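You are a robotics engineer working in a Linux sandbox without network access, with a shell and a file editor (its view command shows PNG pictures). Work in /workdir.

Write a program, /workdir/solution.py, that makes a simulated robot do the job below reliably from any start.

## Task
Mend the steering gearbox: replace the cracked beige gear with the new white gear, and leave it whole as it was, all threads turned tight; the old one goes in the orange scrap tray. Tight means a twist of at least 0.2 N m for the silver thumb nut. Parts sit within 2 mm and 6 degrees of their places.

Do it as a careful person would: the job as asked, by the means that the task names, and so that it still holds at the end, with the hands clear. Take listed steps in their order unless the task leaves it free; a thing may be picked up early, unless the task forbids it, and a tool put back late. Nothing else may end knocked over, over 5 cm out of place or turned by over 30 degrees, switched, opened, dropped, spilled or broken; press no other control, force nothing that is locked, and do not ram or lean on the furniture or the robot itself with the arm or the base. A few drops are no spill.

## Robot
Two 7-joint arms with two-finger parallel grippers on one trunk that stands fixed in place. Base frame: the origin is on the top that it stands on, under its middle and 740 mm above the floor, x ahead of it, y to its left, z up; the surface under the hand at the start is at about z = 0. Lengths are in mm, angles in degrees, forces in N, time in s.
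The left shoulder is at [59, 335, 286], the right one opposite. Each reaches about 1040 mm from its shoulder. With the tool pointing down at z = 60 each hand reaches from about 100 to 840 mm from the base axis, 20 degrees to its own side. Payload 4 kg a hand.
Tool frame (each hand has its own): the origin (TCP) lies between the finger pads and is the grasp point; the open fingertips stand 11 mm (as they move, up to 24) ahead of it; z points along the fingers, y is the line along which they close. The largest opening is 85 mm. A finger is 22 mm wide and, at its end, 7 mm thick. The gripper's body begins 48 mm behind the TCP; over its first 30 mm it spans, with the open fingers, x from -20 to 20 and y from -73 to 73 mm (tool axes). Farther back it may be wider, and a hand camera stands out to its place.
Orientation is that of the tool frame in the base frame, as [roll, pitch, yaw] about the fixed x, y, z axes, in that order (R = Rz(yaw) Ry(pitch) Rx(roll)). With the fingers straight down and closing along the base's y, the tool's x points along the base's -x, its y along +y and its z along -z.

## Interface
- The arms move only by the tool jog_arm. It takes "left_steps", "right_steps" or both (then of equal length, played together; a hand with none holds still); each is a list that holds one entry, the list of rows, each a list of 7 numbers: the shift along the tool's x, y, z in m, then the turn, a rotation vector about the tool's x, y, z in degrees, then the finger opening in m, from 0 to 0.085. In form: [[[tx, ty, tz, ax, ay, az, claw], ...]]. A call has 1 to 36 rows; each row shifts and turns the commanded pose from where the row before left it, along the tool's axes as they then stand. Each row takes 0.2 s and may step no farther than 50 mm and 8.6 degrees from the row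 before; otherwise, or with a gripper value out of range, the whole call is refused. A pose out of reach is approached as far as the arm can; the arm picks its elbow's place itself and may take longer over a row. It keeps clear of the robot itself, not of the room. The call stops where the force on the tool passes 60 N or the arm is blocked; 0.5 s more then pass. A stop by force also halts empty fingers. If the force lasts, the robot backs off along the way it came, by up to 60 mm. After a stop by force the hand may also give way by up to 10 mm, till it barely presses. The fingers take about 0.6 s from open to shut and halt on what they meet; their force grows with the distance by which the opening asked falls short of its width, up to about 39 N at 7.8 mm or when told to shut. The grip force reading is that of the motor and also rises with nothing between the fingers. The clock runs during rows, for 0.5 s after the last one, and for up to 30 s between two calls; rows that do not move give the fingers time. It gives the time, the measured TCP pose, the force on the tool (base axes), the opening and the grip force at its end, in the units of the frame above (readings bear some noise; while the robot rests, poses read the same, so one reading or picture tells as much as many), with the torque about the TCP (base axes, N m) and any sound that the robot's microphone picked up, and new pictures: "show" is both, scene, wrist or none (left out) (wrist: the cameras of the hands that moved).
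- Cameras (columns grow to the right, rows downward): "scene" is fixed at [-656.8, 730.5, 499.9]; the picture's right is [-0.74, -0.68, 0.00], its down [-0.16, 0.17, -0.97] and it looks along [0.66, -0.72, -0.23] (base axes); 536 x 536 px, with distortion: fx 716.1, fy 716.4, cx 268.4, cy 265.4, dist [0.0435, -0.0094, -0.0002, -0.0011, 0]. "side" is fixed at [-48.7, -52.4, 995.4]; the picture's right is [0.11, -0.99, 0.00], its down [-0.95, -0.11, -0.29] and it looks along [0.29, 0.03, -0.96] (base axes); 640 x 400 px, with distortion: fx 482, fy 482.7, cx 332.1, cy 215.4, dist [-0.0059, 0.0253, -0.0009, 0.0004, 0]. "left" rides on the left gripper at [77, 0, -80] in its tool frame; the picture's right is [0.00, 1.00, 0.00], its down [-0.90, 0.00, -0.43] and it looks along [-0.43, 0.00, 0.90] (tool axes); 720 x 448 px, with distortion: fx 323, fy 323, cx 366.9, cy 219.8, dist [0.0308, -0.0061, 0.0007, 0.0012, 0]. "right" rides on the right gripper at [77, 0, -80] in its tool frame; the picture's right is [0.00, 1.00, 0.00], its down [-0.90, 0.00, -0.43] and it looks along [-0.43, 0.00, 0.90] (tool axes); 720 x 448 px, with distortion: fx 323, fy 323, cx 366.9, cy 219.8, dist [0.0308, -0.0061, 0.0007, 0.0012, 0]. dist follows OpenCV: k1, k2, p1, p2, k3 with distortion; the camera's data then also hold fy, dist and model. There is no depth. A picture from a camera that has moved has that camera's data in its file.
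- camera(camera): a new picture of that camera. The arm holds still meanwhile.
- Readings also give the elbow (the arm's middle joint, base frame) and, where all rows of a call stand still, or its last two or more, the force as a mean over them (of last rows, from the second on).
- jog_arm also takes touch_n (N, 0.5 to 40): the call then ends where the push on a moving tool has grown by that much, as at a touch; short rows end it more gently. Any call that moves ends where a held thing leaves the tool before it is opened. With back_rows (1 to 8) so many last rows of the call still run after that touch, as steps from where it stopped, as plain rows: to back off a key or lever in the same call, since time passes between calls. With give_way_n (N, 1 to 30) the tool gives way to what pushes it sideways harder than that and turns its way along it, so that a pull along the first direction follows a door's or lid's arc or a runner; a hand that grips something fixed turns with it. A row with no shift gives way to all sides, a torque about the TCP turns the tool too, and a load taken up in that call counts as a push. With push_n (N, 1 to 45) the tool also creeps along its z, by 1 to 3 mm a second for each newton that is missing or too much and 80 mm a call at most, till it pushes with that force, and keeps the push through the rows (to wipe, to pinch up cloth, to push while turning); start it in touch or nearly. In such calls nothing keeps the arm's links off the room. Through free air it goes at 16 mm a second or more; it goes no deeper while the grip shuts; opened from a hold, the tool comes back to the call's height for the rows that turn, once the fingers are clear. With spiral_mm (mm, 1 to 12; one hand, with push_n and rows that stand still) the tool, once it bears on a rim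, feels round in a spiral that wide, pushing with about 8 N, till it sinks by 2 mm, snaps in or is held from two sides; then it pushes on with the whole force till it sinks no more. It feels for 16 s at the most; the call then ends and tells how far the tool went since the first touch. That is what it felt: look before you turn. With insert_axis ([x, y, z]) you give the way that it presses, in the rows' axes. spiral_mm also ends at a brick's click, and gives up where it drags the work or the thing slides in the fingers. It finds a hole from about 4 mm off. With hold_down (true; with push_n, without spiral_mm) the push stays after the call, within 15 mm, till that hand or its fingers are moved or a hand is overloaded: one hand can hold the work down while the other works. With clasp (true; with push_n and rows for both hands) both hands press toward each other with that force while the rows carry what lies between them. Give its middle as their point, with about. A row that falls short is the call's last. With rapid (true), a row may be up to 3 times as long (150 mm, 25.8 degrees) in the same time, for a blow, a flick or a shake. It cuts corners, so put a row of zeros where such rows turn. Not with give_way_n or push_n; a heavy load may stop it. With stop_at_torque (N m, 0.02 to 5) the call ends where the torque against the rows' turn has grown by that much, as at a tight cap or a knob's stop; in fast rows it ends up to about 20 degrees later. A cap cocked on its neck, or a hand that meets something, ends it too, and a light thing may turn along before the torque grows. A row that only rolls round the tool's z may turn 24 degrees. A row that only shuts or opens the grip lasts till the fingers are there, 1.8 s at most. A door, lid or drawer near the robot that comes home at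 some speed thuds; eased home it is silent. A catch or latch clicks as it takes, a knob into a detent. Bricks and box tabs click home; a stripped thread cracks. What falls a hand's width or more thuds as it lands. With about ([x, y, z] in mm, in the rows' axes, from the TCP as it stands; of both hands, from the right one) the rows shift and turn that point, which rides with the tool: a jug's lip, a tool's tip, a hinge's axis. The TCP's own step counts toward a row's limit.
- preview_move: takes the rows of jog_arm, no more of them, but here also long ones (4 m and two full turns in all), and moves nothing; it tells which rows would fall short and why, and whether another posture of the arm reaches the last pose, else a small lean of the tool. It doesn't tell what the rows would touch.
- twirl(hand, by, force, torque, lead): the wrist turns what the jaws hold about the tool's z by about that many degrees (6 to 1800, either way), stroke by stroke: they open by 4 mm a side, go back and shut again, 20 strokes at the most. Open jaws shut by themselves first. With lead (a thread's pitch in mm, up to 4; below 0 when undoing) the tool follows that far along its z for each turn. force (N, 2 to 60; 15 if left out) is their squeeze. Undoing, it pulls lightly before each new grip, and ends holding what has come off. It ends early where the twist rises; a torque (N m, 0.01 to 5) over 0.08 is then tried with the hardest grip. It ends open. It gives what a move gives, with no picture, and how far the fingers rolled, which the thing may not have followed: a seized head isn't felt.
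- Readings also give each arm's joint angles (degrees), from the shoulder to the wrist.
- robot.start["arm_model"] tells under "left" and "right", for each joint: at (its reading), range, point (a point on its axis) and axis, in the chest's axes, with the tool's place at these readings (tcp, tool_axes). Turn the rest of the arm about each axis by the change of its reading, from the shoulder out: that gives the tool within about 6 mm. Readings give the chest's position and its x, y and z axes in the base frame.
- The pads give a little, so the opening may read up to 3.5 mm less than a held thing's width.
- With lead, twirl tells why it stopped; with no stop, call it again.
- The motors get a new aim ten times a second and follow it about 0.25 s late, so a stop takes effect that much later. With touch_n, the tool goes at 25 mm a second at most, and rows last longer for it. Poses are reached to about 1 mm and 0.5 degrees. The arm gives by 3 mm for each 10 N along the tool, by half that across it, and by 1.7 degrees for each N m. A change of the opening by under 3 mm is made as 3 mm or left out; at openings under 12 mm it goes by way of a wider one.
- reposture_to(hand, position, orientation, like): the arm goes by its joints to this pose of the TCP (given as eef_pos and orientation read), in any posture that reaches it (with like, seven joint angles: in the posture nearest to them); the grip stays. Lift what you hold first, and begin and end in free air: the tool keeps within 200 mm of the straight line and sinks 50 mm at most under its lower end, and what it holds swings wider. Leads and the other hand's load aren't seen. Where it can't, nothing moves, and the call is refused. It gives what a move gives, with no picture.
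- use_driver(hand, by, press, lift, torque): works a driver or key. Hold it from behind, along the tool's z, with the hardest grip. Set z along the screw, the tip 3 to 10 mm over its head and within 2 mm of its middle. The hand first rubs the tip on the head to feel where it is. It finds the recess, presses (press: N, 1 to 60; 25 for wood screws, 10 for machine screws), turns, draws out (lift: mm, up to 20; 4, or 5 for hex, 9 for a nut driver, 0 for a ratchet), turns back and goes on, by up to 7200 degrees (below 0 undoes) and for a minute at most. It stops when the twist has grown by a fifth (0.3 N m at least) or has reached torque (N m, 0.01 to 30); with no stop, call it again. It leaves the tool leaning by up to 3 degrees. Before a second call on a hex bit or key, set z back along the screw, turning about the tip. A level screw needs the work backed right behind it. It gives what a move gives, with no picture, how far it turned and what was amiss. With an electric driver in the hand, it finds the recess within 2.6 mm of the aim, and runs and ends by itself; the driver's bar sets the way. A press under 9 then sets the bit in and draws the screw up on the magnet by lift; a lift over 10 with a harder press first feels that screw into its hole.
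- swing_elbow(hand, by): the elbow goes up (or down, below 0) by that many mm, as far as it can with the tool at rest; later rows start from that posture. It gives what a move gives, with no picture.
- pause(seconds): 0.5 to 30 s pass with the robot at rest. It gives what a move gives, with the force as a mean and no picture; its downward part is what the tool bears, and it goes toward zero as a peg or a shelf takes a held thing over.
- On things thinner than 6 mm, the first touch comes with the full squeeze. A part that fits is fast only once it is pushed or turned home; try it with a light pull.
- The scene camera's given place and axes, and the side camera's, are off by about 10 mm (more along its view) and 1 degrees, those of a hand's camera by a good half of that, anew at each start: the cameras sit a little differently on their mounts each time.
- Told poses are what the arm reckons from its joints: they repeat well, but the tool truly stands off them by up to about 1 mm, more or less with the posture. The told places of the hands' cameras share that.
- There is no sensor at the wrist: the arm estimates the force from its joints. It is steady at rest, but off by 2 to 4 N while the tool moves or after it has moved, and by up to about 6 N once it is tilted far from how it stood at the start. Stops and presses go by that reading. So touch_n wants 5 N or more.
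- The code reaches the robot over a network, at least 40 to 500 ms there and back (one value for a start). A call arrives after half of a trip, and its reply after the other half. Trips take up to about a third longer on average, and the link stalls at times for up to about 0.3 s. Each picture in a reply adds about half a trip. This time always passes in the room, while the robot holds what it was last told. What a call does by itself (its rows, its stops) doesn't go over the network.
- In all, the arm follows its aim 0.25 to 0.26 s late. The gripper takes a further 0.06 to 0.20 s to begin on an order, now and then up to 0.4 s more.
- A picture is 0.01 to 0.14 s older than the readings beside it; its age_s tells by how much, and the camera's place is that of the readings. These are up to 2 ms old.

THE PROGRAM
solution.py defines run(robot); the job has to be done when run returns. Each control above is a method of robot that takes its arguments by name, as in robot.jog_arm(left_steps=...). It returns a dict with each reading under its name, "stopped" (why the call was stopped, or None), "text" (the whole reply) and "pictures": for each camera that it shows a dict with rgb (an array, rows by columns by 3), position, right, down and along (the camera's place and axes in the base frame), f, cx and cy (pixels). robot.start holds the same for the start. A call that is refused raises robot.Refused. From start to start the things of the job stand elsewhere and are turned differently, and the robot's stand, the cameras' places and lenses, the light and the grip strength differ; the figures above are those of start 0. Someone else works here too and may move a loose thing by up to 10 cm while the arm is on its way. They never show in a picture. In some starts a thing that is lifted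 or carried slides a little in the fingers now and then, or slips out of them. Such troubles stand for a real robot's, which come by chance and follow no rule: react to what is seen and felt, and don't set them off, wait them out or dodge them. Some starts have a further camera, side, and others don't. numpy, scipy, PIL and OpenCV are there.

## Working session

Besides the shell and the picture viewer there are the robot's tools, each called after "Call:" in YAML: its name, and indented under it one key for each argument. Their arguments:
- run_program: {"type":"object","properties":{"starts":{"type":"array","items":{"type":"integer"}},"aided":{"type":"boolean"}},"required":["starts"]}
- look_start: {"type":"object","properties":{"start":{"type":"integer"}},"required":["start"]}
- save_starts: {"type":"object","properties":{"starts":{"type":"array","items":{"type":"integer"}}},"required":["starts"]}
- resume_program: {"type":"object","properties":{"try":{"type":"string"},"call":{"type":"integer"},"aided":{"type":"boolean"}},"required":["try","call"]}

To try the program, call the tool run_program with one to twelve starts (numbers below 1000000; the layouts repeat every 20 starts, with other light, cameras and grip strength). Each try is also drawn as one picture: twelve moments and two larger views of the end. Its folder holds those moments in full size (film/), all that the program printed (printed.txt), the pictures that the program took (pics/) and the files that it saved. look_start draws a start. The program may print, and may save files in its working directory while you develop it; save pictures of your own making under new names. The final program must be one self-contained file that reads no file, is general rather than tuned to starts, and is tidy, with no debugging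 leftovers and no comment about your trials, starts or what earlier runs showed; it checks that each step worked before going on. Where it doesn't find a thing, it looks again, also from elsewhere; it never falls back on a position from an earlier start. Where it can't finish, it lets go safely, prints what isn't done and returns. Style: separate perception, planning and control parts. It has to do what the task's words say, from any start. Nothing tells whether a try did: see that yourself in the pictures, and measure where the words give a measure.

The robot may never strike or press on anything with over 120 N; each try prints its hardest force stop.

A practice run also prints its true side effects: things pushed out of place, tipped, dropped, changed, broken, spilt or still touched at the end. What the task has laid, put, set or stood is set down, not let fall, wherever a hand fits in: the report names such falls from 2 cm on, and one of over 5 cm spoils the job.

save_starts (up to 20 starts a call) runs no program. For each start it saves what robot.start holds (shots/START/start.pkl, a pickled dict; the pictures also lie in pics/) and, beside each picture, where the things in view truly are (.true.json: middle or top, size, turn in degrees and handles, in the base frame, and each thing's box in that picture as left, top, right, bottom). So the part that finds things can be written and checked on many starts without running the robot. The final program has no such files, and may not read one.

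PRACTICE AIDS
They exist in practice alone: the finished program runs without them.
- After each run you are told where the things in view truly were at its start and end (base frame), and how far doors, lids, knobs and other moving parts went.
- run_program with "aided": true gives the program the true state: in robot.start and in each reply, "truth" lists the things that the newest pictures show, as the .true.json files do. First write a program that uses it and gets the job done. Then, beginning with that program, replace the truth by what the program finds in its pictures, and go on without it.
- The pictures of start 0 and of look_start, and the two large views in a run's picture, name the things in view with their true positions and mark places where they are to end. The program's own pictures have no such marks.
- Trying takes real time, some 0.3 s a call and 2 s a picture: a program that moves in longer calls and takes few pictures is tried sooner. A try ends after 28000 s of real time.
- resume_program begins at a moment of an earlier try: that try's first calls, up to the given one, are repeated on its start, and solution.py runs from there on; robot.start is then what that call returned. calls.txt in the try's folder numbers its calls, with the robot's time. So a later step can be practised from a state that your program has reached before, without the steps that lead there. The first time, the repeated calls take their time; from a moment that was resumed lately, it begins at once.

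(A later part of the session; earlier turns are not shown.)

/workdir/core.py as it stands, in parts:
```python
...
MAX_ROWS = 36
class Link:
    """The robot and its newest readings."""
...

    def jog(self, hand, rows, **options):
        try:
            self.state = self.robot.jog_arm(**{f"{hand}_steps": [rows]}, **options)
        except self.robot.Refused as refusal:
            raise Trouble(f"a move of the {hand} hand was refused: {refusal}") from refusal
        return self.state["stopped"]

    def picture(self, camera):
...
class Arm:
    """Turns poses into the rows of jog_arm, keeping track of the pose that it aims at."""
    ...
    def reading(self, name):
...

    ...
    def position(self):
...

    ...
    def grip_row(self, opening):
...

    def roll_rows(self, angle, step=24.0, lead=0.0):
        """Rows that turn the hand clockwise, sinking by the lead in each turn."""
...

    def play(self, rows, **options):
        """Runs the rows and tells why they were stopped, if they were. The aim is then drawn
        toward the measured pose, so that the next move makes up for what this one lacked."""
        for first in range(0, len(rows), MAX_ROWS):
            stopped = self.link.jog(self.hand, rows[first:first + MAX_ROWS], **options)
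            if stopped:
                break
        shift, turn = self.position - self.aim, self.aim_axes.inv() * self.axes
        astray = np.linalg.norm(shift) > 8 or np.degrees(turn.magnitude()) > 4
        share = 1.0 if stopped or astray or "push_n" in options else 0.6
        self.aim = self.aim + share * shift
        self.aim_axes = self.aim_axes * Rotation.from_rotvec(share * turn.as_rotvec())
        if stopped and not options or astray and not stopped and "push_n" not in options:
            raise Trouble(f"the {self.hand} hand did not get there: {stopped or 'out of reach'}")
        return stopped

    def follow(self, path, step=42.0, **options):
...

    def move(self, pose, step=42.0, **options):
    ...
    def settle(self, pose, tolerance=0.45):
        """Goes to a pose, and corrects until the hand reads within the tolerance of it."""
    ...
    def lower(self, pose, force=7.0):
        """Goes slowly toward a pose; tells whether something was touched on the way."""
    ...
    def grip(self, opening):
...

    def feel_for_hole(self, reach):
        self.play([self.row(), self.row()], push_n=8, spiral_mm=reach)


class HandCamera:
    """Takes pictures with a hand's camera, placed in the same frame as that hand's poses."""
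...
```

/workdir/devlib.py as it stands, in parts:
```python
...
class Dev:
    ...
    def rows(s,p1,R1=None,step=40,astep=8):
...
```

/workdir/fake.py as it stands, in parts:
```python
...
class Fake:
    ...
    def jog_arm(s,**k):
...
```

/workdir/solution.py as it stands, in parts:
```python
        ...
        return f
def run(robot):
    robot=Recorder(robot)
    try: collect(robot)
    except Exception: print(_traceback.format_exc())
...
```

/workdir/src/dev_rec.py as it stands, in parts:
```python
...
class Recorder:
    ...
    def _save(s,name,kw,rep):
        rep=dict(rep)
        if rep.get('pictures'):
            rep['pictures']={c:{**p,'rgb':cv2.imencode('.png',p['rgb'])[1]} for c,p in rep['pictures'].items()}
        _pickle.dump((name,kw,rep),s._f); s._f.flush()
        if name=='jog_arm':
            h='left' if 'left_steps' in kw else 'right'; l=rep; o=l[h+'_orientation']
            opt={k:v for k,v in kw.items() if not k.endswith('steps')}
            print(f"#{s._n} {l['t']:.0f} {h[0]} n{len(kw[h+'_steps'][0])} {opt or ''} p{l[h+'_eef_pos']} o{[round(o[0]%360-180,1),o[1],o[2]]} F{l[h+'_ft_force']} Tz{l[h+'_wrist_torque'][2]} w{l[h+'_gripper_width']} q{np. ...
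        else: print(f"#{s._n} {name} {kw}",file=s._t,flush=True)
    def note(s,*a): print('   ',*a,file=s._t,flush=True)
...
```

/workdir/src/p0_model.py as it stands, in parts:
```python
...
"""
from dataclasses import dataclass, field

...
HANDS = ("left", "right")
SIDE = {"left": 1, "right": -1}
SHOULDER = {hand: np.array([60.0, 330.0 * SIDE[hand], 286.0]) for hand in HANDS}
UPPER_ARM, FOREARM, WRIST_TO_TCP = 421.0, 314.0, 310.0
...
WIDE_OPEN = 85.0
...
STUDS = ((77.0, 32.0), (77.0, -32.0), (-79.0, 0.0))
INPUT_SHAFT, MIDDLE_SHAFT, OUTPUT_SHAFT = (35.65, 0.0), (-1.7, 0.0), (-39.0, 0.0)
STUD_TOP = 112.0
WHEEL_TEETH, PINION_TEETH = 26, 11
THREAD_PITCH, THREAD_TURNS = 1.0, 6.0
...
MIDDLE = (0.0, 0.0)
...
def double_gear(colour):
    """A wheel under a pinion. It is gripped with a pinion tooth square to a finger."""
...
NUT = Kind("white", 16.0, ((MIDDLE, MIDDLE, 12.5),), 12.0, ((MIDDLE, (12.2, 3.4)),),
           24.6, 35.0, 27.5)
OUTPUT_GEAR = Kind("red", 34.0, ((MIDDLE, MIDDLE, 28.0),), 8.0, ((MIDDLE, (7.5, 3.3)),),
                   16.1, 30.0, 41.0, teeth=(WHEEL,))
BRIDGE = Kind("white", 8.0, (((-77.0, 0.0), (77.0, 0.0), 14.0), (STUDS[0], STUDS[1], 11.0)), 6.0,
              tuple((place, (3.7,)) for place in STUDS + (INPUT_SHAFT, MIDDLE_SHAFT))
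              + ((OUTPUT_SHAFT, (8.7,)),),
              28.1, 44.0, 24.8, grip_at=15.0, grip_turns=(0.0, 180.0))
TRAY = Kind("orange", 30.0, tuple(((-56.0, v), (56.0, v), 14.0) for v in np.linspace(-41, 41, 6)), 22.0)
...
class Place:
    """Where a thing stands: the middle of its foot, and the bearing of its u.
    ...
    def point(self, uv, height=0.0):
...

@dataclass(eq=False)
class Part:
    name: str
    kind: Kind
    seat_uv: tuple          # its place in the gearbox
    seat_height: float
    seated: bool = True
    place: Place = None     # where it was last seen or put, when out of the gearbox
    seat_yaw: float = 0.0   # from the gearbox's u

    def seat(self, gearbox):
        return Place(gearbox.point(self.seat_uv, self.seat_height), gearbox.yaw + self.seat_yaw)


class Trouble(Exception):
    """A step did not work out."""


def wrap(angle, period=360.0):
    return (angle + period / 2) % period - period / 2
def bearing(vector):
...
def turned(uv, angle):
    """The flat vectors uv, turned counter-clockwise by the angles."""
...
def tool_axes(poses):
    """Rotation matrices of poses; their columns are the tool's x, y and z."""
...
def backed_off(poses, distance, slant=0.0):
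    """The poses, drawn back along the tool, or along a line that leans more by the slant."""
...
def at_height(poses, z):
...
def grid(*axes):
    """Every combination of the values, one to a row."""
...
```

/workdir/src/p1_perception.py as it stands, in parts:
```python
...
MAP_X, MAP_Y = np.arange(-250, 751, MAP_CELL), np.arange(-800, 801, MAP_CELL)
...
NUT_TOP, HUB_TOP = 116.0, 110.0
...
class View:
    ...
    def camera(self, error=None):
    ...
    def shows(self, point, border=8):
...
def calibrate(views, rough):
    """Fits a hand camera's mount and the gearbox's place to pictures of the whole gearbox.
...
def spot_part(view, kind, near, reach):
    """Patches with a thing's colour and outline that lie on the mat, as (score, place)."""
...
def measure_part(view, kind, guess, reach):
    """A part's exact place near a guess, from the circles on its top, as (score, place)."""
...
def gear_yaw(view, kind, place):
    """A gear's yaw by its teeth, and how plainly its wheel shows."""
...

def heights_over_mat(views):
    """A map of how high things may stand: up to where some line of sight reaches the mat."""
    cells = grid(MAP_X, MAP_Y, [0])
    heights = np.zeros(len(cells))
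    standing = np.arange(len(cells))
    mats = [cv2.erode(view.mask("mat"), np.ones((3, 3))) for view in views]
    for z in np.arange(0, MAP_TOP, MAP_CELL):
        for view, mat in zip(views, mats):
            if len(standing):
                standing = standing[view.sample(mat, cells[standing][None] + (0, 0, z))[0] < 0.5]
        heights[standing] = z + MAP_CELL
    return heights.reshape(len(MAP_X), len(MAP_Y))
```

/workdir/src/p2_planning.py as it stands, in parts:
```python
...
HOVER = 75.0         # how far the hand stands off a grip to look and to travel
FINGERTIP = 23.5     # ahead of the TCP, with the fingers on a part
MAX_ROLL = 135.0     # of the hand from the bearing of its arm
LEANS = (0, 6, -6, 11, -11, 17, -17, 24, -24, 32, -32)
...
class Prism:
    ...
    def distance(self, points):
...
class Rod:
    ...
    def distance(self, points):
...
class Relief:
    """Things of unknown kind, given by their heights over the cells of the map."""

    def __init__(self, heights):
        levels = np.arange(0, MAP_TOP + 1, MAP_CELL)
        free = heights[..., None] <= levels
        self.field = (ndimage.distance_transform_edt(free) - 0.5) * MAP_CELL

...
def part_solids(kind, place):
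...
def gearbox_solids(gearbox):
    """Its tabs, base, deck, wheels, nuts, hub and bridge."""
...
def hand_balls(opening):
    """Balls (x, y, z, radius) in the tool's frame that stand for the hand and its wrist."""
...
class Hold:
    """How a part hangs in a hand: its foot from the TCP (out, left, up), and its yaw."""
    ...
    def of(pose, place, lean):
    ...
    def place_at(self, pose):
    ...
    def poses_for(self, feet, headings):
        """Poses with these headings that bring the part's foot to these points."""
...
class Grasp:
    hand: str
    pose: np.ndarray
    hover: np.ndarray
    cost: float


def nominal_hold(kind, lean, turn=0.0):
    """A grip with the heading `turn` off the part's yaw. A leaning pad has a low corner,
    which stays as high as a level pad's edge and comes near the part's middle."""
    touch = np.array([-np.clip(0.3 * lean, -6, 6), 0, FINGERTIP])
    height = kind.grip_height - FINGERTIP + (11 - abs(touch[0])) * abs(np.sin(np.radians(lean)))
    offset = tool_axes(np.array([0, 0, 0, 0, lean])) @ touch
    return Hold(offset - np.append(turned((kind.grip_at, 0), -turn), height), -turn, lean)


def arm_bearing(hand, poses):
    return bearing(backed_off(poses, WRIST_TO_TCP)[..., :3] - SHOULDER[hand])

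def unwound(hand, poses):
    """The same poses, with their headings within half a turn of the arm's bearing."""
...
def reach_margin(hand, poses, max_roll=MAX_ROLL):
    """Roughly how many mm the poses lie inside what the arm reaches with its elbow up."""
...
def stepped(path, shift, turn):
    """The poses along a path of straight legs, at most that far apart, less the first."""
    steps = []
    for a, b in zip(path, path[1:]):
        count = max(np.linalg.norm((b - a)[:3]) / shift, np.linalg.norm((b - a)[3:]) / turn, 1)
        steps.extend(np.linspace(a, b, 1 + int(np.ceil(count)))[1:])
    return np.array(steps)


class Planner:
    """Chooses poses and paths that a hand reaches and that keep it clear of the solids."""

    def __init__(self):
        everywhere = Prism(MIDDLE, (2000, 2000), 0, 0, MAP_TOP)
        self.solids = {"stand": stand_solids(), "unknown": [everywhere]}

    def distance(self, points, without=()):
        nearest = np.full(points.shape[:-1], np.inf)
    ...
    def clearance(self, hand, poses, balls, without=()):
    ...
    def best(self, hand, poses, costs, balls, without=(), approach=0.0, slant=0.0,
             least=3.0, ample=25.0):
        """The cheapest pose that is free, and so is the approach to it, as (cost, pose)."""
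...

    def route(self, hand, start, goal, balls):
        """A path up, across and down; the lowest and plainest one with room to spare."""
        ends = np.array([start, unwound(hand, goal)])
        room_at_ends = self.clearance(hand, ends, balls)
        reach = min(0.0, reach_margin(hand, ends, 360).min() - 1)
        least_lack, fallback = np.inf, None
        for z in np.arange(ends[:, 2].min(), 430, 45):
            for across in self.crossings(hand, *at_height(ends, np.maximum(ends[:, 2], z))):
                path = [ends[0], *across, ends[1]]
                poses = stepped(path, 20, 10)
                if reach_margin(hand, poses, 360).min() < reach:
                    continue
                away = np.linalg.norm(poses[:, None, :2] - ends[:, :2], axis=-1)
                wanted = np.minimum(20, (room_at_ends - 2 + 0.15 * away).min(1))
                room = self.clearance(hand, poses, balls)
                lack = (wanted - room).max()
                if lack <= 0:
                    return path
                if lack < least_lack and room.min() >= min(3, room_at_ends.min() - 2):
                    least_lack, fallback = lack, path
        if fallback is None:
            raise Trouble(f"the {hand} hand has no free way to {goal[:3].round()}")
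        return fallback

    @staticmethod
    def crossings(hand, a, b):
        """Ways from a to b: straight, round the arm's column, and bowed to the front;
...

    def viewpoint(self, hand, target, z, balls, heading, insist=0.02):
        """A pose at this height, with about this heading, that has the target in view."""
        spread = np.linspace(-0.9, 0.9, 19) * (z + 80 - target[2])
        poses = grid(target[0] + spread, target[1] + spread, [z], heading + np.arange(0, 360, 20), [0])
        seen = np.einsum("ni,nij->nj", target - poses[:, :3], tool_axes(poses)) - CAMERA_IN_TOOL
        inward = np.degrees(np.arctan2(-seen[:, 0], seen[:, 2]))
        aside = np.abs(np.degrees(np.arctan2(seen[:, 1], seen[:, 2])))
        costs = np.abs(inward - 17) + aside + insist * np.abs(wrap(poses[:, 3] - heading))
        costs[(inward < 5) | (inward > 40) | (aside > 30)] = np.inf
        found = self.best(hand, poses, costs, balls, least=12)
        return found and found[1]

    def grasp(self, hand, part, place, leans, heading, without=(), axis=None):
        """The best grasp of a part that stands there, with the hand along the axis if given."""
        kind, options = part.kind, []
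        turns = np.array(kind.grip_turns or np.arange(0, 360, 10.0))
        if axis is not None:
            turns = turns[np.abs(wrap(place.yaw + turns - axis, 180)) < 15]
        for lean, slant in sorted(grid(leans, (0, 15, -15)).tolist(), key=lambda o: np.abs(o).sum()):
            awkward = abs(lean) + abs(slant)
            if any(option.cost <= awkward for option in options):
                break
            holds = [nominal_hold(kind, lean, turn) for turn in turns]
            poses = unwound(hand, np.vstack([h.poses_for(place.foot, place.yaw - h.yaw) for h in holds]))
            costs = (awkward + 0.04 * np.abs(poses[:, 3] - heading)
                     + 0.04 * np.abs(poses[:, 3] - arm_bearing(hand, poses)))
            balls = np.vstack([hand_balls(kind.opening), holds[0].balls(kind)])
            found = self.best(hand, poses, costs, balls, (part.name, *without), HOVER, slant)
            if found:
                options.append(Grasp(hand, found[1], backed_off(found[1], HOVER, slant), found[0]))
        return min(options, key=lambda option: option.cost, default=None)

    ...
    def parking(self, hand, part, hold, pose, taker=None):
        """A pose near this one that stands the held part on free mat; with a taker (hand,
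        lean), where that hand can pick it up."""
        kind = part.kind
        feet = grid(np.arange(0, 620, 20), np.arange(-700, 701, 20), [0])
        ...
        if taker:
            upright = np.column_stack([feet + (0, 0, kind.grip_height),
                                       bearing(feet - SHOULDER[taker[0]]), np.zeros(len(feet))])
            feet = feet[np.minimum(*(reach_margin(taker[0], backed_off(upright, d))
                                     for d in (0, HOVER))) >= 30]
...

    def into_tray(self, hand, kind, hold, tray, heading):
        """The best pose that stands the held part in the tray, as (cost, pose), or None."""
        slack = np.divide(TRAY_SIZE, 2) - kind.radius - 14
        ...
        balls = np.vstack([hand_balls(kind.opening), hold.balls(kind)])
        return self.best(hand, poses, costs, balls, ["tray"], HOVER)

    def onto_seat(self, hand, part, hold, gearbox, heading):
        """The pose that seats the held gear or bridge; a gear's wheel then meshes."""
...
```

```bash
cd /workdir; python3 - <<'E'
s=open('src/p0_model.py').read()
a=s.index('@dataclass(eq=False)\nclass Part'); b=s.index('class Trouble')
s=s[:a]+'''@dataclass(eq=False)
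class Part:
    """A loose thing, and what is known of it."""
    name: str
    kind: Kind
    seat_uv: tuple = None   # its place in the gearbox
    seat_height: float = 0.0
    seated: bool = False
    seat_yaw: float = 0.0   # from the gearbox's u
    rise: float = 0.0       # of a nut, up its thread
    hand: str = None        # the one that works at its seat
    place: Place = None     # where it was last seen or put, when out of the gearbox

    def seat(self, gearbox):
        return Place(gearbox.point(self.seat_uv, self.seat_height + self.rise),
                     gearbox.yaw + self.seat_yaw)


'''+s[b:]
s=s.replace('from dataclasses import dataclass, field','from dataclasses import dataclass')
s=s.replace('STUD_TOP = 112.0\n','STUD_TOP, SHAFT_TOP = 112.0, 97.0\n')
open('src/p0_model.py','w').write(s)

s=open('src/p1_perception.py').read()
s=s.replace('''def heights_over_mat(views):''','''def recognise(view, kind, near, reach, others=()):
    """The place of a thing that stands plainly on the mat near a point, away from the
    places of others like it, or None."""
    found = []
    for likeness, place in spot_part(view, kind, near, reach):
        if any(np.hypot(*(place.foot - other.foot)[:2]) < 12 for other in others):
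            continue
        if not kind.marks:
            sure = likeness > 0.7 and all(view.shows(place.point(end, kind.height), 45)
                                          for stroke in kind.outline for end in stroke[:2])
        else:
            score, place = measure_part(view, kind, place, 5)
            sure = score > 0.45
        if sure and kind.teeth:
            place.yaw, plainness = gear_yaw(view, kind, place)
            sure = plainness > 0.35
        if sure:
            found.append(place)
    return min(found, key=lambda place: np.hypot(*(place.foot - near)[:2]), default=None)


def likely_spots(views, kind):
    """Points on the mat where pictures show something like a thing, the likeliest first."""
    spots = [spot for view in views
             for spot in spot_part(view, kind, view.camera()[0], min(550, 1.3 * view.camera()[0][2]))]
    points = np.array([place.foot for _, place in spots]).reshape(-1, 3)
    weights = np.array([score for score, _ in spots]) ** 3
    together = np.linalg.norm(points[:, None] - points, axis=-1) < 25 + kind.radius / 2
    votes, chosen = together @ weights, []
    for i in np.argsort(-votes - weights):
        if not together[i, chosen].any():
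            chosen.append(i)
    return list(points[chosen])


def heights_over_mat(views):''')
open('src/p1_perception.py','w').write(s)

s=open('src/p2_planning.py').read()
s=s.replace('''    def __init__(self, heights):
        levels''','''    def __init__(self, heights, known):
        """What stands on or by the known solids is left out; the rest is filled and widened."""
        cells = grid(MAP_X, MAP_Y, [4]).reshape(*heights.shape, 3)
        heights = np.where(np.min([solid.distance(cells) for solid in known], axis=0) < 22, 0, heights)
        heights = ndimage.grey_closing(heights, 3)
        heights = np.maximum(heights, ndimage.grey_dilation(heights, 5) - 60)
        levels''')
a=s.index('    def route(self'); b=s.index('    def viewpoint')
s=s[:a]+'''    def route(self, hand, start, goal, balls):
        """Legs up, across and down; the lowest and plainest ones with room to spare."""
        ends = np.array([start, unwound(hand, goal)])
        room_at_ends = self.clearance(hand, ends, balls)
        reach = min(0.0, reach_margin(hand, ends, MAX_ROLL + 15).min() - 1)
        least_lack, fallback = np.inf, None
        for z in np.arange(ends[:, 2].min(), 430, 45):
            up, down = at_height(ends, np.maximum(ends[:, 2], z))
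            for across in crossings(hand, up, down):
                legs = [[ends[0], up], across, [down, ends[1]]]
                poses = stepped(np.vstack(legs), 20, 10)
                if reach_margin(hand, poses, MAX_ROLL + 15).min() < reach:
                    continue
                away = np.linalg.norm(poses[:, None, :2] - ends[:, :2], axis=-1)
                wanted = np.minimum(20, (room_at_ends - 2 + 0.15 * away).min(1))
                room = self.clearance(hand, poses, balls)
                lack = (wanted - room).max()
                if lack <= 0:
                    return legs
                if lack < least_lack and room.min() >= min(3, room_at_ends.min() - 2):
                    least_lack, fallback = lack, legs
        if fallback is None:
            raise Trouble(f"the {hand} hand has no free way to {goal[:3].round()}")
        return fallback

'''+s[b:]
s=s.replace('''class Planner:''','''def ways_between(hand, a, b):
    """Straight and round the arm's column; the hand turns evenly against its arm."""
    ends = np.array([a, b])
    count = 2 + int(np.linalg.norm((b - a)[:3]) / 70)
    spokes = ends[:, :2] - SHOULDER[hand][:2]
    straight, round_about = np.linspace(a, b, count), np.linspace(a, b, count)
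    round_about[:, :2] = SHOULDER[hand][:2] + turned(
        np.outer(np.linspace(*np.hypot(*spokes.T), count), (1, 0)), np.linspace(*bearing(spokes), count))
    rolls = np.linspace(*(ends[:, 3] - arm_bearing(hand, ends)), count)
    for way in (straight, round_about):
        way[1:-1, 3] = (arm_bearing(hand, way) + rolls)[1:-1]
    return straight, round_about


def crossings(hand, a, b):
    """Ways from a to b, direct or by points ahead, turning on the way, after it or before it."""
    ways = list(ways_between(hand, a, b))
    for ahead in ((250, 0), (380, 0), (380, 300 * SIDE[hand])):
        via = np.array([*ahead, max(a[2], b[2]), 0, 0])
        via[3] = arm_bearing(hand, via) + np.mean([end[3] - arm_bearing(hand, end) for end in (a, b)])
        ways += [np.vstack([first, second[1:]]) for first in ways_between(hand, a, via)
                 for second in ways_between(hand, via, b)]
    for way in ways:
        yield way
        for kept in (a, b):
            yield np.vstack([a, np.column_stack([way[:, :3], np.tile(kept[3:], (len(way), 1))]), b])


def ready_pose(hand):
    return np.array([430.0, 480 * SIDE[hand], 380, 0, 0])


def lookouts(hand):
    """Poses from which the hand's camera sees its side of the bench."""
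    return [ready_pose(hand), *(np.array([x, y * SIDE[hand], z, 0.0, 0.0])
                                for x, y, z in ((430, 130, 380), (290, 60, 330)))]


def rest_pose(hand, work):
    """Out to the hand's own side, with its arm pointing away from the work."""
    away = SIDE[hand] * bearing(SHOULDER[hand] - work)
    angle = SIDE[hand] * np.clip(away % 360, 60, 112)
    return np.array([*(SHOULDER[hand][:2] + turned((420, 0), angle)), 335, angle, 0])


def plain_posture(hand, pose):
    """The joint angles that reach an upright pose with the elbow straight up."""
    arm = backed_off(pose, WRIST_TO_TCP)[:3] - SHOULDER[hand]
    span, towards = np.linalg.norm(arm), bearing(arm)
    shoulder = np.degrees(np.arccos(arm[2] / span) - np.arccos(
        (UPPER_ARM ** 2 + span ** 2 - FOREARM ** 2) / (2 * UPPER_ARM * span)))
    elbow = np.degrees(np.arccos((span ** 2 - UPPER_ARM ** 2 - FOREARM ** 2) / (2 * UPPER_ARM * FOREARM)))
    return [-SIDE[hand] * towards, shoulder, 0, elbow, 0, 180 - shoulder - elbow,
            -SIDE[hand] * (pose[3] - towards)]


class Planner:''')
s=s.replace('''        count = max(np.linalg.norm((b - a)[:3]) / shift, np.linalg.norm((b - a)[3:]) / turn, 1)
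        steps.extend(np.linspace(a, b, 1 + int(np.ceil(count)))[1:])
    return np.array(steps)''','''        count = max(np.linalg.norm((b - a)[:3]) / shift, np.linalg.norm((b - a)[3:]) / turn)
        steps.extend(np.linspace(a, b, 1 + int(np.ceil(count)))[1:])
    return np.array(steps or path[-1:])''')
s=s.replace('''    hand: str
    pose: np.ndarray
    hover: np.ndarray
    cost: float
''','''    hand: str
    pose: np.ndarray
    slant: float            # of the way to it
    cost: float

    def before(self, distance):
        return backed_off(self.pose, distance, self.slant)

    def refitted(self, kind, place):
        """The same grasp of the part where it now stands, with the least change of heading."""
        turns = np.array(kind.grip_turns or [self.pose[3] - place.yaw])
        changes = wrap(place.yaw + turns - self.pose[3])
        nearest = np.abs(changes).argmin()
        hold = nominal_hold(kind, self.pose[4], turns[nearest])
        pose = hold.poses_for(place.foot, self.pose[3] + changes[nearest])[0]
        return Grasp(self.hand, pose, self.slant, self.cost)
''')
s=s.replace("Grasp(hand, found[1], backed_off(found[1], HOVER, slant), found[0])","Grasp(hand, found[1], slant, found[0])")
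s=s.replace('''    def viewpoint(self, hand, target, z, balls, heading, insist=0.02):
        """A pose at this height, with about this heading, that has the target in view."""''','''    def viewpoint(self, hand, target, z, balls, heading, insist=0.02, askance=0.0):
        """A pose at this height, with about this heading, that sees the target about that
        far to one side, as (cost, pose)."""''')
s=s.replace('''        aside = np.abs(np.degrees(np.arctan2(seen[:, 1], seen[:, 2])))
        costs = np.abs(inward - 17) + aside + insist * np.abs(wrap(poses[:, 3] - heading))
        costs[(inward < 5) | (inward > 40) | (aside > 30)] = np.inf
        found = self.best(hand, poses, costs, balls, least=12)
        return found and found[1]
''','''        aside = np.degrees(np.arctan2(seen[:, 1], seen[:, 2]))
        costs = np.abs(inward - 17) + np.abs(aside - askance) + insist * np.abs(wrap(poses[:, 3] - heading))
        costs[(inward < 5) | (inward > 40) | (np.abs(aside) > 30)] = np.inf
        return self.best(hand, poses, costs, balls, least=12)
''')
s=s.replace('''        """The best pose that stands the held part in the tray, as (cost, pose), or None."""''','''        """The best pose that stands the held part in the tray, or None."""''')
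s=s.replace('''        return self.best(hand, poses, costs, balls, ["tray"], HOVER)''','''        found = self.best(hand, poses, costs, balls, ["tray"], HOVER)
        return found and found[1]''')
open('src/p2_planning.py','w').write(s)

s=open('src/p3_control.py').read()
s=s.replace('''    def jog(self, hand, rows, **options):
        try:
            self.state = self.robot.jog_arm(**{f"{hand}_steps": [rows]}, **options)
        except self.robot.Refused as refusal:
            raise Trouble(f"a move of the {hand} hand was refused: {refusal}") from refusal
        return self.state["stopped"]
''','''    def call(self, control, **arguments):
        """Runs a control and tells why it was stopped, if it was."""
        try:
            self.state = getattr(self.robot, control)(**arguments)
        except self.robot.Refused as refusal:
            raise Trouble(f"{control} was refused: {refusal}") from refusal
        return self.state["stopped"]
''')
s=s.replace('''            stopped = self.link.jog(self.hand, rows[first:first + MAX_ROWS], **options)
''','''            steps = {f"{self.hand}_steps": [rows[first:first + MAX_ROWS]]}
            stopped = self.link.call("jog_arm", **steps, **options)
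''')
s=s.replace('''    def feel_for_hole(self, reach):''','''    def reposture(self, pose):
        """Rises, and goes by the joints to an upright pose with the elbow straight up."""
        self.move(at_height(self.pose, max(self.pose[2], pose[2])))
        orientation = Rotation.from_matrix(tool_axes(pose)).as_euler("xyz", degrees=True)
        self.link.call("reposture_to", hand=self.hand, position=pose[:3].tolist(),
                       orientation=orientation.tolist(),
                       like=[float(angle) for angle in plain_posture(self.hand, pose)])
        self.aim, self.aim_axes = self.position, self.axes

    def twist(self, samples=4):
        """The torque against a clockwise turn of the hand, as a mean of some readings."""
        torques = []
        for _ in range(samples):
            self.link.call("pause", seconds=0.5)
            torques.append(self.reading("wrist_torque")[2])
        return np.mean(torques)

    def feel_for_hole(self, reach):''')
open('src/p3_control.py','w').write(s)
E
cat > src/p4_job.py <<'E'
# ======================================================================================
# The job
# ======================================================================================

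TIGHT = 0.25         # N m; the fingers turn on past this until they slip
TRIES = 5


class Mechanic:
    """Does the job step by step. One hand works at a time, while the other rests."""

    def __init__(self, robot):
        self.link, self.planner = Link(robot), Planner()
        self.arms = {hand: Arm(self.link, hand) for hand in HANDS}
        self.cameras = {hand: HandCamera(self.link, self.arms[hand]) for hand in HANDS}
        self.rests = {hand: ready_pose(hand) for hand in HANDS}
        self.gearbox = {}       # as each hand that can work on it reckons its place
        self.overviews = []
        self.hand = None        # the hand at work
        self.held, self.hold = None, None
        self.nuts = [Part(f"nut {n}", NUT, stud, 100, True) for n, stud in enumerate(STUDS, 1)]
        self.bridge = Part("bridge", BRIDGE, MIDDLE, 92, True)
        self.red = Part("red gear", OUTPUT_GEAR, OUTPUT_SHAFT, 76, True)
        self.blue = Part("blue gear", double_gear("blue"), MIDDLE_SHAFT, 66, True)
        self.old = Part("cracked gear", double_gear("beige"), INPUT_SHAFT, 56, True)
        self.new = Part("new gear", double_gear("white"), INPUT_SHAFT, 56)
        self.tray = Part("tray", TRAY)
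        self.things = [*self.nuts, self.bridge, self.red, self.blue, self.old, self.new, self.tray]

    @property
    def arm(self):
        return self.arms[self.hand]

    def steps(self):
        """The whole job, as (words, method, arguments)."""
        yield "take the starting posture", self.take_posture, ()
        yield "find the gearbox", self.survey, ()
        for thing in (self.new, self.tray):
            yield f"find the {thing.name}", self.find, (thing,)
        for part in (*self.nuts, self.bridge, self.red, self.blue):
            yield f"take off the {part.name}", self.remove, (part,)
        yield "put the cracked gear in the tray", self.scrap, ()
        for gear, driven in ((self.new, self.blue), (self.blue, self.red), (self.red, None)):
            yield f"fit the {gear.name}", self.fit_gear, (gear, driven)
        yield "fit the bridge", self.fit_bridge, ()
        for nut in reversed(self.nuts):
            yield f"screw {nut.name} tight", self.fit_nut, (nut,)
        yield "move the hands clear", self.rest, ()

    def persist(self, words, step, arguments):
        """Does a step, starting it anew after trouble; tells whether it is done."""
        for _ in range(TRIES):
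            try:
                step(*arguments)
                return True
            except Trouble as trouble:
                print(f"Trying to {words}: {trouble}")
                self.recover()
        return False

    def recover(self):
        """Empties the hand and draws it back; what it still holds is set down."""
        if self.hand is None:
            return
        try:
            if self.held and self.arm.width > self.held.kind.width / 2:
                self.arm.move(backed_off(self.arm.pose, 50), 15)
                self.park()
            else:
                if self.held:
                    self.put(self.held, Place(self.hold.place_at(self.arm.pose).foot * (1, 1, 0)))
                self.held = None
                self.arm.grip(max(self.arm.opening, self.arm.width + 10))
                self.arm.move(backed_off(self.arm.pose, 50), 15)
        except Trouble as trouble:
            print(f"Backing off: {trouble}")

    # ---- moving about ----

    def take_posture(self):
        for hand, arm in self.arms.items():
            arm.reposture(ready_pose(hand))
            self.planner.solids[hand] = arm.solids()

    def balls(self, hand):
        if self.held and hand == self.hand:
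            return np.vstack([hand_balls(self.held.kind.width), self.hold.balls(self.held.kind)])
        return hand_balls(self.arms[hand].opening)

    def travel(self, hand, pose, opening=None):
        if self.hand != hand:
            self.rest()
        self.hand = hand
        if opening and opening != self.arm.opening:
            self.arm.grip(opening)
        for leg in self.planner.route(hand, self.arm.pose, pose, self.balls(hand)):
            if np.abs(np.subtract(leg[-1], leg[0])).max() > 0.5:
                self.arm.follow(leg)

    def rest(self):
        if self.hand:
            self.travel(self.hand, self.rests[self.hand])
            self.planner.solids[self.hand] = self.arm.solids()
            self.hand = None

    def switch_cost(self, hand):
        return 0 if hand == self.hand else 12

    # ---- looking ----

    def look(self):
        return self.cameras[self.hand].look()

    def look_at(self, target, z, turn=0.0):
        """A picture of a point by the hand that gets there best, or None."""
        options = []
        for hand in [self.hand] if self.held else self.gearbox:
            heading = self.arms[hand].pose[3] if hand == self.hand else bearing(target - SHOULDER[hand])
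            found = self.planner.viewpoint(hand, target, z, self.balls(hand), heading + turn,
                                           0.3 if turn else 0.05)
            if found:
                options.append((found[0] + self.switch_cost(hand), hand, found[1]))
        if not options:
            return None
        self.travel(*min(options, key=lambda option: option[0])[1:])
        return self.look()

    def look_round(self):
        views = []
        for hand in HANDS:
            for pose in lookouts(hand):
                self.travel(hand, pose, WIDE_OPEN)
                views.append(self.look())
        self.overviews += views
        return views

    def map_unknown(self):
        known = [solid for name, solids in self.planner.solids.items()
                 for solid in solids if name not in ("unknown", *HANDS)]
        self.planner.solids["unknown"] = [Relief(heights_over_mat(self.overviews), known)]

    def survey(self):
        """Finds the gearbox, and calibrates each hand's camera on it."""
        score, rough = max(map(match_gearbox, self.look_round()), key=lambda found: found[0])
        if score < 0.5:
            raise Trouble("no gearbox is in sight")
        rough.foot[2] = 0
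        self.planner.solids["gearbox"] = gearbox_solids(rough)
        self.map_unknown()
        self.rests = {hand: rest_pose(hand, rough.foot) for hand in HANDS}
        for hand in HANDS:
            self.travel(hand, self.rests[hand])
        for hand in sorted(HANDS, key=lambda hand: -np.linalg.norm(rough.foot - SHOULDER[hand])):
            views = []
            for turn, z, askance in ((-110, 215, 14), (-55, 260, -14), (0, 215, 14),
                                     (55, 260, 14), (110, 215, -14)):
                found = self.planner.viewpoint(hand, rough.point(MIDDLE, NUT_TOP), z, self.balls(hand),
                                               bearing(rough.foot - SHOULDER[hand]) + turn, 0.3, askance)
                if found:
                    self.travel(hand, found[1])
                    views.append(self.look())
            place = calibrate(views, rough) if views else None
            if place:
                self.gearbox[hand] = rough = place
                self.planner.solids["gearbox"] = gearbox_solids(place)
                self.overviews += views
        if not self.gearbox:
            raise Trouble("the pictures do not settle where the gearbox stands")

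    def put(self, thing, place):
        """Notes where a thing stands outside the gearbox, or that it stands nowhere."""
        thing.place = place
        self.planner.solids[thing.name] = part_solids(thing.kind, place) if place else []

    def sight(self, view, thing, near):
        """Tells whether a picture shows the thing near a point, and notes its place if so."""
        others = [o.place for o in self.things if o is not thing and o.kind is thing.kind and o.place]
        place = view and recognise(view, thing.kind, near, 130, others)
        if place:
            self.put(thing, place)
        return bool(place)

    def find(self, thing):
        """Looks for a thing on the mat: where it was, then where overviews show its like."""
        def spots():
            if thing.place:
                yield thing.place.foot
            yield from likely_spots(self.overviews, thing.kind)[:3]
            if not self.held:
                yield from likely_spots(self.look_round(), thing.kind)[:5]

        for spot in spots():
            for z, turn in ((190, 0), (260, 100), (190, 160)):
                if self.sight(self.look_at(spot, z + 2 * thing.kind.radius - 56, turn), thing, spot):
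                    self.map_unknown()
                    return
        raise Trouble(f"the {thing.name} is not to be seen")

    # ---- picking up and setting down ----

    def close_on(self, kind):
        self.arm.grip(0)
        if abs(self.arm.width - kind.width) > 1.5:
            raise Trouble(f"the fingers shut to {self.arm.width} mm, not {kind.width}")

    def descend(self, grasp, kind):
        """Brings the open fingers down round a part."""
        self.arm.settle(grasp.before(kind.height + FINGERTIP + 4 - kind.grip_height))
        if self.arm.lower(grasp.pose):
            raise Trouble("the fingers met something on their way down")
        self.arm.settle(grasp.pose)

    def lift(self, part, place, grasp):
        """Lifts the gripped part from its place."""
        self.held, self.hold = part, Hold.of(self.arm.pose, place, grasp.pose[4])
        self.hold.offset[1] = 0
        self.put(part, None)
        start = self.arm.pose
        self.arm.follow([start, backed_off(start, 40, grasp.slant)], 6)
        part.seated = False
        self.arm.move(grasp.before(HOVER))
        self.slide_in_grip()

    def slide_in_grip(self):
        """How far the held part is seen from where it was gripped."""
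        kind, pose = self.held.kind, self.arm.pose
        if self.arm.width < kind.width / 2:
            raise Trouble(f"the {self.held.name} has left the fingers")
        expected = self.hold.place_at(pose)
        score, seen = measure_part(self.look(), kind, expected, 6)
        self.link.robot.note('in hand', self.held.name, round(score, 2), turned((seen.foot - expected.foot)[:2], -pose[3]).round(2), round(seen.yaw - expected.yaw, 2), self.hold)
        return np.hypot(*(seen.foot - expected.foot)[:2]) if score > 0.3 else np.inf

    def choose_grasp(self, part, hand):
        """An upright grasp by this hand, or else any grasp that gets the part out."""
        options = []
        for taker, leans, detour in ((hand, [0], 0), *((h, LEANS, 35) for h in self.gearbox)):
            if not options or min(options)[0] > detour:
                grasp = self.planner.grasp(taker, part, part.place, leans, self.arms[taker].pose[3])
                if grasp:
                    options.append((grasp.cost + detour, len(options), grasp))
        if not options:
            raise Trouble(f"no hand can get at the {part.name}")
        return min(options)[2]

    def pick_up(self, part, hand):
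        """Picks a part up from the mat, following it if it has been moved."""
        for _ in range(TRIES):
            planned = self.choose_grasp(part, hand)
            self.travel(planned.hand, planned.before(HOVER), part.kind.opening)
            if not self.sight(self.look(), part, part.place.foot):
                self.find(part)
                continue
            grasp = planned.refitted(part.kind, part.place)
            self.link.robot.note('pick', part.name, planned, (grasp.pose - planned.pose).round(1), part.place)
            if np.abs(grasp.pose - planned.pose).max() < 4:
                self.descend(grasp, part.kind)
                self.close_on(part.kind)
                self.lift(part, part.place, grasp)
                return
        raise Trouble(f"the {part.name} does not stay where it is seen")

    def fetch(self, part, hand):
        """Gets a part squarely into this hand, setting it down in the open on the way if need be."""
        for _ in range(TRIES):
            if not self.held:
                self.pick_up(part, hand)
            if self.hand == hand and self.hold.lean == 0:
                return
            self.park(taker=hand)
        raise Trouble(f"the {part.name} does not get into the {hand} hand")

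    def let_go(self, lift=HOVER):
        """Opens the fingers and draws back; gives the place where the part was left."""
        part, place = self.held, self.hold.place_at(self.arm.pose)
        self.arm.grip(part.kind.opening)
        self.held = None
        pose = self.arm.pose
        self.arm.follow([pose, backed_off(pose, lift)], 20)
        return place

    def set_down(self, pose):
        """Lowers the held part until it stands."""
        part = self.held
        self.travel(self.hand, backed_off(pose, HOVER))
        self.arm.move(backed_off(pose, 12), 20)
        if not self.arm.lower(backed_off(pose, -8)):
            raise Trouble(f"nothing bears the {part.name}")
        if self.arm.position[2] > pose[2] + 9:
            raise Trouble(f"something is in the way of the {part.name}")
        floor = self.hold.place_at(pose).foot[2]
        place = self.let_go()
        place.foot[2] = floor
        self.put(part, place)

    def park(self, taker=None):
        """Stands the held part on free mat, where the taker can pick it up."""
        part = self.held
        pose = self.planner.parking(self.hand, part, self.hold, self.arm.pose, taker)
        if pose is None:
            raise Trouble(f"there is no room for the {part.name}")
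        self.set_down(pose)
        if not self.sight(self.look(), part, part.place.foot):
            self.find(part)

    # ---- taking the gearbox apart ----

    def remove(self, part):
        if part.seated:
            self.unscrew(part) if part.kind is NUT else self.lift_off(part)
        if self.held:
            self.park()
        elif not part.seated:
            self.find(part)

    def lift_off(self, part):
        """Lifts a gear or the bridge off its seat."""
        def seat_grasp(hand):
            return self.planner.grasp(hand, part, part.seat(self.gearbox[hand]), [0],
                                      self.arms[hand].pose[3], ["gearbox"], self.gearbox[hand].yaw)

        grasp = min(filter(None, map(seat_grasp, self.gearbox)), default=None,
                    key=lambda grasp: grasp.cost + self.switch_cost(grasp.hand))
        if grasp is None:
            raise Trouble(f"no hand can get at the {part.name}")
        part.hand, gearbox = grasp.hand, self.gearbox[grasp.hand]
        self.travel(grasp.hand, grasp.before(HOVER - 30), part.kind.opening)
        if part.kind.teeth:
            yaw, plainness = gear_yaw(self.look(), part.kind, part.seat(gearbox))
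            self.link.robot.note('seat yaw', part.name, yaw, plainness)
            if plainness < 0.3:
                raise Trouble(f"the {part.name} is not on its shaft")
            part.seat_yaw = yaw - gearbox.yaw
            grasp = seat_grasp(grasp.hand) or grasp
        self.descend(grasp, part.kind)
        self.close_on(part.kind)
        self.lift(part, part.seat(gearbox), grasp)

    def scrap(self):
        """Takes the cracked gear out and stands it in the tray."""
        old, tray = self.old, self.tray
        if old.seated:
            self.lift_off(old)
        self.new.hand, self.new.seat_yaw = old.hand, old.seat_yaw
        upright = nominal_hold(old.kind, 0)
        hand = min(self.gearbox, key=lambda hand: self.switch_cost(hand) + 100 * (
            self.planner.into_tray(hand, old.kind, upright, tray.place, 0) is None))
        self.fetch(old, hand)
        self.find(tray)
        pose = self.planner.into_tray(hand, old.kind, self.hold, tray.place, self.arm.pose[3])
        if pose is None:
            raise Trouble("the tray is out of reach")
        self.set_down(pose)
        score, _ = measure_part(self.look(), old.kind, old.place, 6)
        self.link.robot.note('in tray', score)
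        if score < 0.35:
            raise Trouble("the cracked gear is not to be seen in the tray")

    # ---- nuts ----

    def over_nut(self, nut, heading):
        seat = nut.seat(self.gearbox[nut.hand])
        return np.array([*seat.point(MIDDLE, NUT.grip_height), heading, 0])

    def sweep(self, nut, hand):
        return self.planner.sweep(hand, nut.seat(self.gearbox[hand]).point(MIDDLE, NUT.grip_height))

    def regrip(self, nut, heading):
        """Lets go of the nut, turns back to the heading and grips it again."""
        arm = self.arm
        arm.play([arm.grip_row(NUT.opening), *arm.roll_rows(arm.pose[3] - heading)])
        arm.settle(self.over_nut(nut, heading))
        self.close_on(NUT)

    def turn_nut(self, nut, heading, step=24.0, **options):
        """Turns the gripped nut along its thread to the heading; tells why it stopped early."""
        start = self.arm.pose[3]
        stopped = self.arm.play(self.arm.roll_rows(start - heading, step, THREAD_PITCH), **options)
        nut.rise += (self.arm.pose[3] - start) / 360 * THREAD_PITCH
        return stopped

    def thread_holds(self):
        """Pulls lightly on the gripped nut, and tells whether it stays."""
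        pose, force = self.arm.pose, self.arm.reading("ft_force")[2]
        self.arm.move(backed_off(pose, 3.5), 1.2)
        pull, gain = force - self.arm.reading("ft_force")[2], self.arm.position[2] - pose[2]
        self.link.robot.note('pull', round(pull, 1), round(gain, 1))
        return pull > 6

    def unscrew(self, nut):
        """Turns a nut off its stud and lifts it."""
        sweeps = {hand: sweep for hand in self.gearbox if (sweep := self.sweep(nut, hand))}
        if not sweeps:
            raise Trouble(f"no hand can turn {nut.name}")
        nut.hand = max(sweeps, key=lambda hand: np.ptp(sweeps[hand]) - 4 * self.switch_cost(hand))
        first, last = sweeps[nut.hand]
        grasp = Grasp(nut.hand, self.over_nut(nut, first), 0, 0)
        self.travel(nut.hand, grasp.before(HOVER - 30), NUT.opening)
        self.descend(grasp, NUT)
        goal = (THREAD_TURNS + 0.15) * THREAD_PITCH
        while goal < (THREAD_TURNS + 4) * THREAD_PITCH:
            self.regrip(nut, first)
            self.turn_nut(nut, min(last, first + 5 + max(0, goal - nut.rise) * 360 / THREAD_PITCH))
            if nut.rise >= goal:
                pose = self.arm.pose
                if not self.thread_holds():
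                    nut.rise = THREAD_TURNS * THREAD_PITCH
                    foot = self.arm.position - (0, 0, NUT.grip_height)
                    self.lift(nut, Place(foot), Grasp(nut.hand, pose, 0, 0))
                    return
                goal += THREAD_PITCH / 2
        raise Trouble(f"{nut.name} does not come off")

    def start_nut(self, nut):
        """Sets a nut on the tip of its stud."""
        nut.rise = THREAD_TURNS * THREAD_PITCH
        self.fetch(nut, nut.hand)
        pose = self.over_nut(nut, self.sweep(nut, nut.hand)[1])
        pose = self.hold.poses_for(pose[:3] - (0, 0, NUT.grip_height), pose[3])[0]
        self.slide_on(nut, pose, STUD_TOP, 2.5, (0, 0, 0))
        nut.seated, self.held = True, None

    def fit_nut(self, nut):
        """Screws a nut down until it is tight."""
        if not nut.seated:
            self.start_nut(nut)
        first, last = self.sweep(nut, nut.hand)
        if self.arm.opening:
            grasp = Grasp(nut.hand, self.over_nut(nut, last), 0, 0)
            self.travel(nut.hand, grasp.before(HOVER - 30), NUT.opening)
            self.descend(grasp, NUT)
            self.close_on(NUT)
        for _ in range(4):
            nut.rise = min(nut.rise, THREAD_TURNS * THREAD_PITCH)
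            self.turn_nut(nut, first, push_n=5)
            caught = self.thread_holds()
            self.regrip(nut, last)
            if caught:
                break
            nut.rise = THREAD_TURNS * THREAD_PITCH
        else:
            raise Trouble(f"{nut.name} does not catch the thread")
        while nut.rise > -2 * THREAD_PITCH:
            stopped = self.turn_nut(nut, first, stop_at_torque=0.3)
            self.regrip(nut, last)
            if stopped and self.tighten(nut):
                self.arm.grip(NUT.opening)
                self.arm.move(backed_off(self.arm.pose, HOVER - 30), 20)
                return
        raise Trouble(f"{nut.name} does not get tight")

    def tighten(self, nut):
        """Turns the gripped nut in small steps; tells whether the twist got high enough."""
        idle, twists = self.arm.twist(6), []
        for _ in range(11):
            self.turn_nut(nut, self.arm.pose[3] - 4, 2)
            twists.append(self.arm.twist() - idle)
            if max(twists[:-2], default=0) > TIGHT:
                break
        self.link.robot.note('twists', nut.rise, np.round(twists, 2))
        return max(twists) > TIGHT

    # ---- building the gearbox up ----

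    def slide_on(self, part, pose, pin_top, tolerance, twists):
        """Lowers the held part over its pins to the pose. Where it stops short, it feels
        for the hole, or tries the next twist."""
        arm = self.arm
        self.travel(self.hand, backed_off(pose, HOVER))
        if self.slide_in_grip() > 2.5:
            raise Trouble(f"the {part.name} has slid in the fingers")
        clear = pin_top - self.hold.place_at(pose).foot[2]
        arm.settle(backed_off(pose, clear + 5), 0.3)
        for twist, next_twist in zip(twists, (*twists[1:], 0)):
            arm.lower(backed_off(pose + (0, 0, 0, twist, 0), -4))
            high = arm.position[2] - pose[2]
            self.link.robot.note('slide', part.name, twist, round(high, 1))
            if high > max(clear - 8, tolerance):
                arm.feel_for_hole(3)
                if arm.position[2] - pose[2] < high - 1.5:
                    pose[:2] = arm.position[:2]
                high = arm.position[2] - pose[2]
                self.link.robot.note('spiral', round(high, 1))
            if high < tolerance:
                return
            arm.move(backed_off(pose + (0, 0, 0, twist, 0), high + 3), 3)
            arm.settle(backed_off(pose + (0, 0, 0, next_twist, 0), high + 3), 0.3)
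        raise Trouble(f"the {part.name} stops {high:.0f} mm short of its seat")

    def seat_pose(self, part):
        self.fetch(part, part.hand)
        pose = self.planner.onto_seat(self.hand, part, self.hold, self.gearbox[self.hand], self.arm.pose[3])
        if pose is None:
            raise Trouble(f"the {part.name} is gripped the wrong way round")
        return pose

    def fit_gear(self, gear, driven):
        """Slides a gear on its shaft and into mesh, and works out how the next one meshes."""
        gearbox, third = self.gearbox[gear.hand], 120 / WHEEL_TEETH
        self.slide_on(gear, self.seat_pose(gear), SHAFT_TOP, 2.0, (0, third, -third, 0, third, -third))
        gear.seated = True
        before, left = gear.seat(gearbox), self.let_go(HOVER - 30)
        yaw, plainness = gear_yaw(self.look(), gear.kind, Place(before.foot, left.yaw))
        self.link.robot.note('fitted', gear.name, left.yaw, yaw, plainness)
        if plainness < 0.3:
            raise Trouble(f"the {gear.name} is not to be seen on its shaft")
        if driven:
            driven.seat_yaw -= wrap(yaw - before.yaw, 360 / PINION_TEETH) * PINION_TEETH / WHEEL_TEETH

    def fit_bridge(self):
        bridge = self.bridge
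        self.slide_on(bridge, self.seat_pose(bridge), STUD_TOP, 1.5, (0, 0.6, -0.6, 1.2, -1.2))
        bridge.seated = True
        self.let_go(HOVER - 30)
        seat = bridge.seat(self.gearbox[self.hand])
        score, seen = measure_part(self.look(), BRIDGE, seat, 4)
        self.link.robot.note('fitted bridge', score, seen.foot - seat.foot, seen.yaw - seat.yaw)
        if score < 0.3 or np.linalg.norm(seen.foot - seat.foot) > 2:
            raise Trouble("the bridge is not to be seen on its seat")


def run(robot):
    mechanic = Mechanic(robot)
    steps = list(mechanic.steps())
    for number, (words, step, arguments) in enumerate(steps):
        if not mechanic.persist(words, step, arguments):
            mechanic.persist(*steps[-1])
            print("Not done: " + "; ".join(words for words, _, _ in steps[number:-1]))
            return
    print("The gearbox is mended.")
E
python3 - <<'E'
s=open('/workdir/src/p2_planning.py').read()
s=s.replace('''        """A pose near this one that stands the held part on free mat; with a taker (hand,
        lean), where that hand can pick it up."""''','''        """A pose near this one that stands the held part on free mat, where the taker's
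        hand can pick it up."""''')
s=s.replace("SHOULDER[taker[0]]","SHOULDER[taker]").replace("reach_margin(taker[0],","reach_margin(taker,")
open('/workdir/src/p2_planning.py','w').write(s)
s=open('/workdir/src/dev_rec.py').read()
s=s[:s.index('def run(robot)')]+'''_run=run
def run(robot):
    robot=Recorder(robot)
    global print
    import builtins
    def print(*a,**k):
        builtins.print(*a,**k)
        if 'file' not in k: builtins.print('!!!',*a,file=robot._t,flush=True)
    try: _run(robot)
    except Exception: print(_traceback.format_exc()[-900:])
'''
s=s.replace('''        else: print(f"#{s._n} {name} {kw}",file=s._t,flush=True)''','''        elif name!='pause': print(f"#{s._n} {name} {kw} {rep.get('stopped') or ''}",file=s._t,flush=True)''')
s=s.replace("{l['stopped'] or ''}","{(l['stopped'] or '')[:110]}")
open('/workdir/src/dev_rec.py','w').write(s)
E
cat > build.sh <<'E'
#!/bin/sh
cd /workdir
for f in src/p0_model.py src/p1_perception.py src/p2_planning.py src/p3_control.py src/p4_job.py; do python3 -c "import sys;print(open('$f').read().strip()+'\n\n')"; done > core.py
cat core.py src/dev_rec.py > solution.py
python3 -c "import core"
E
chmod +x build.sh; ./build.sh
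```

```text
Traceback (most recent call last):
  File "<stdin>", line 8, in <module>
ValueError: substring not found
```

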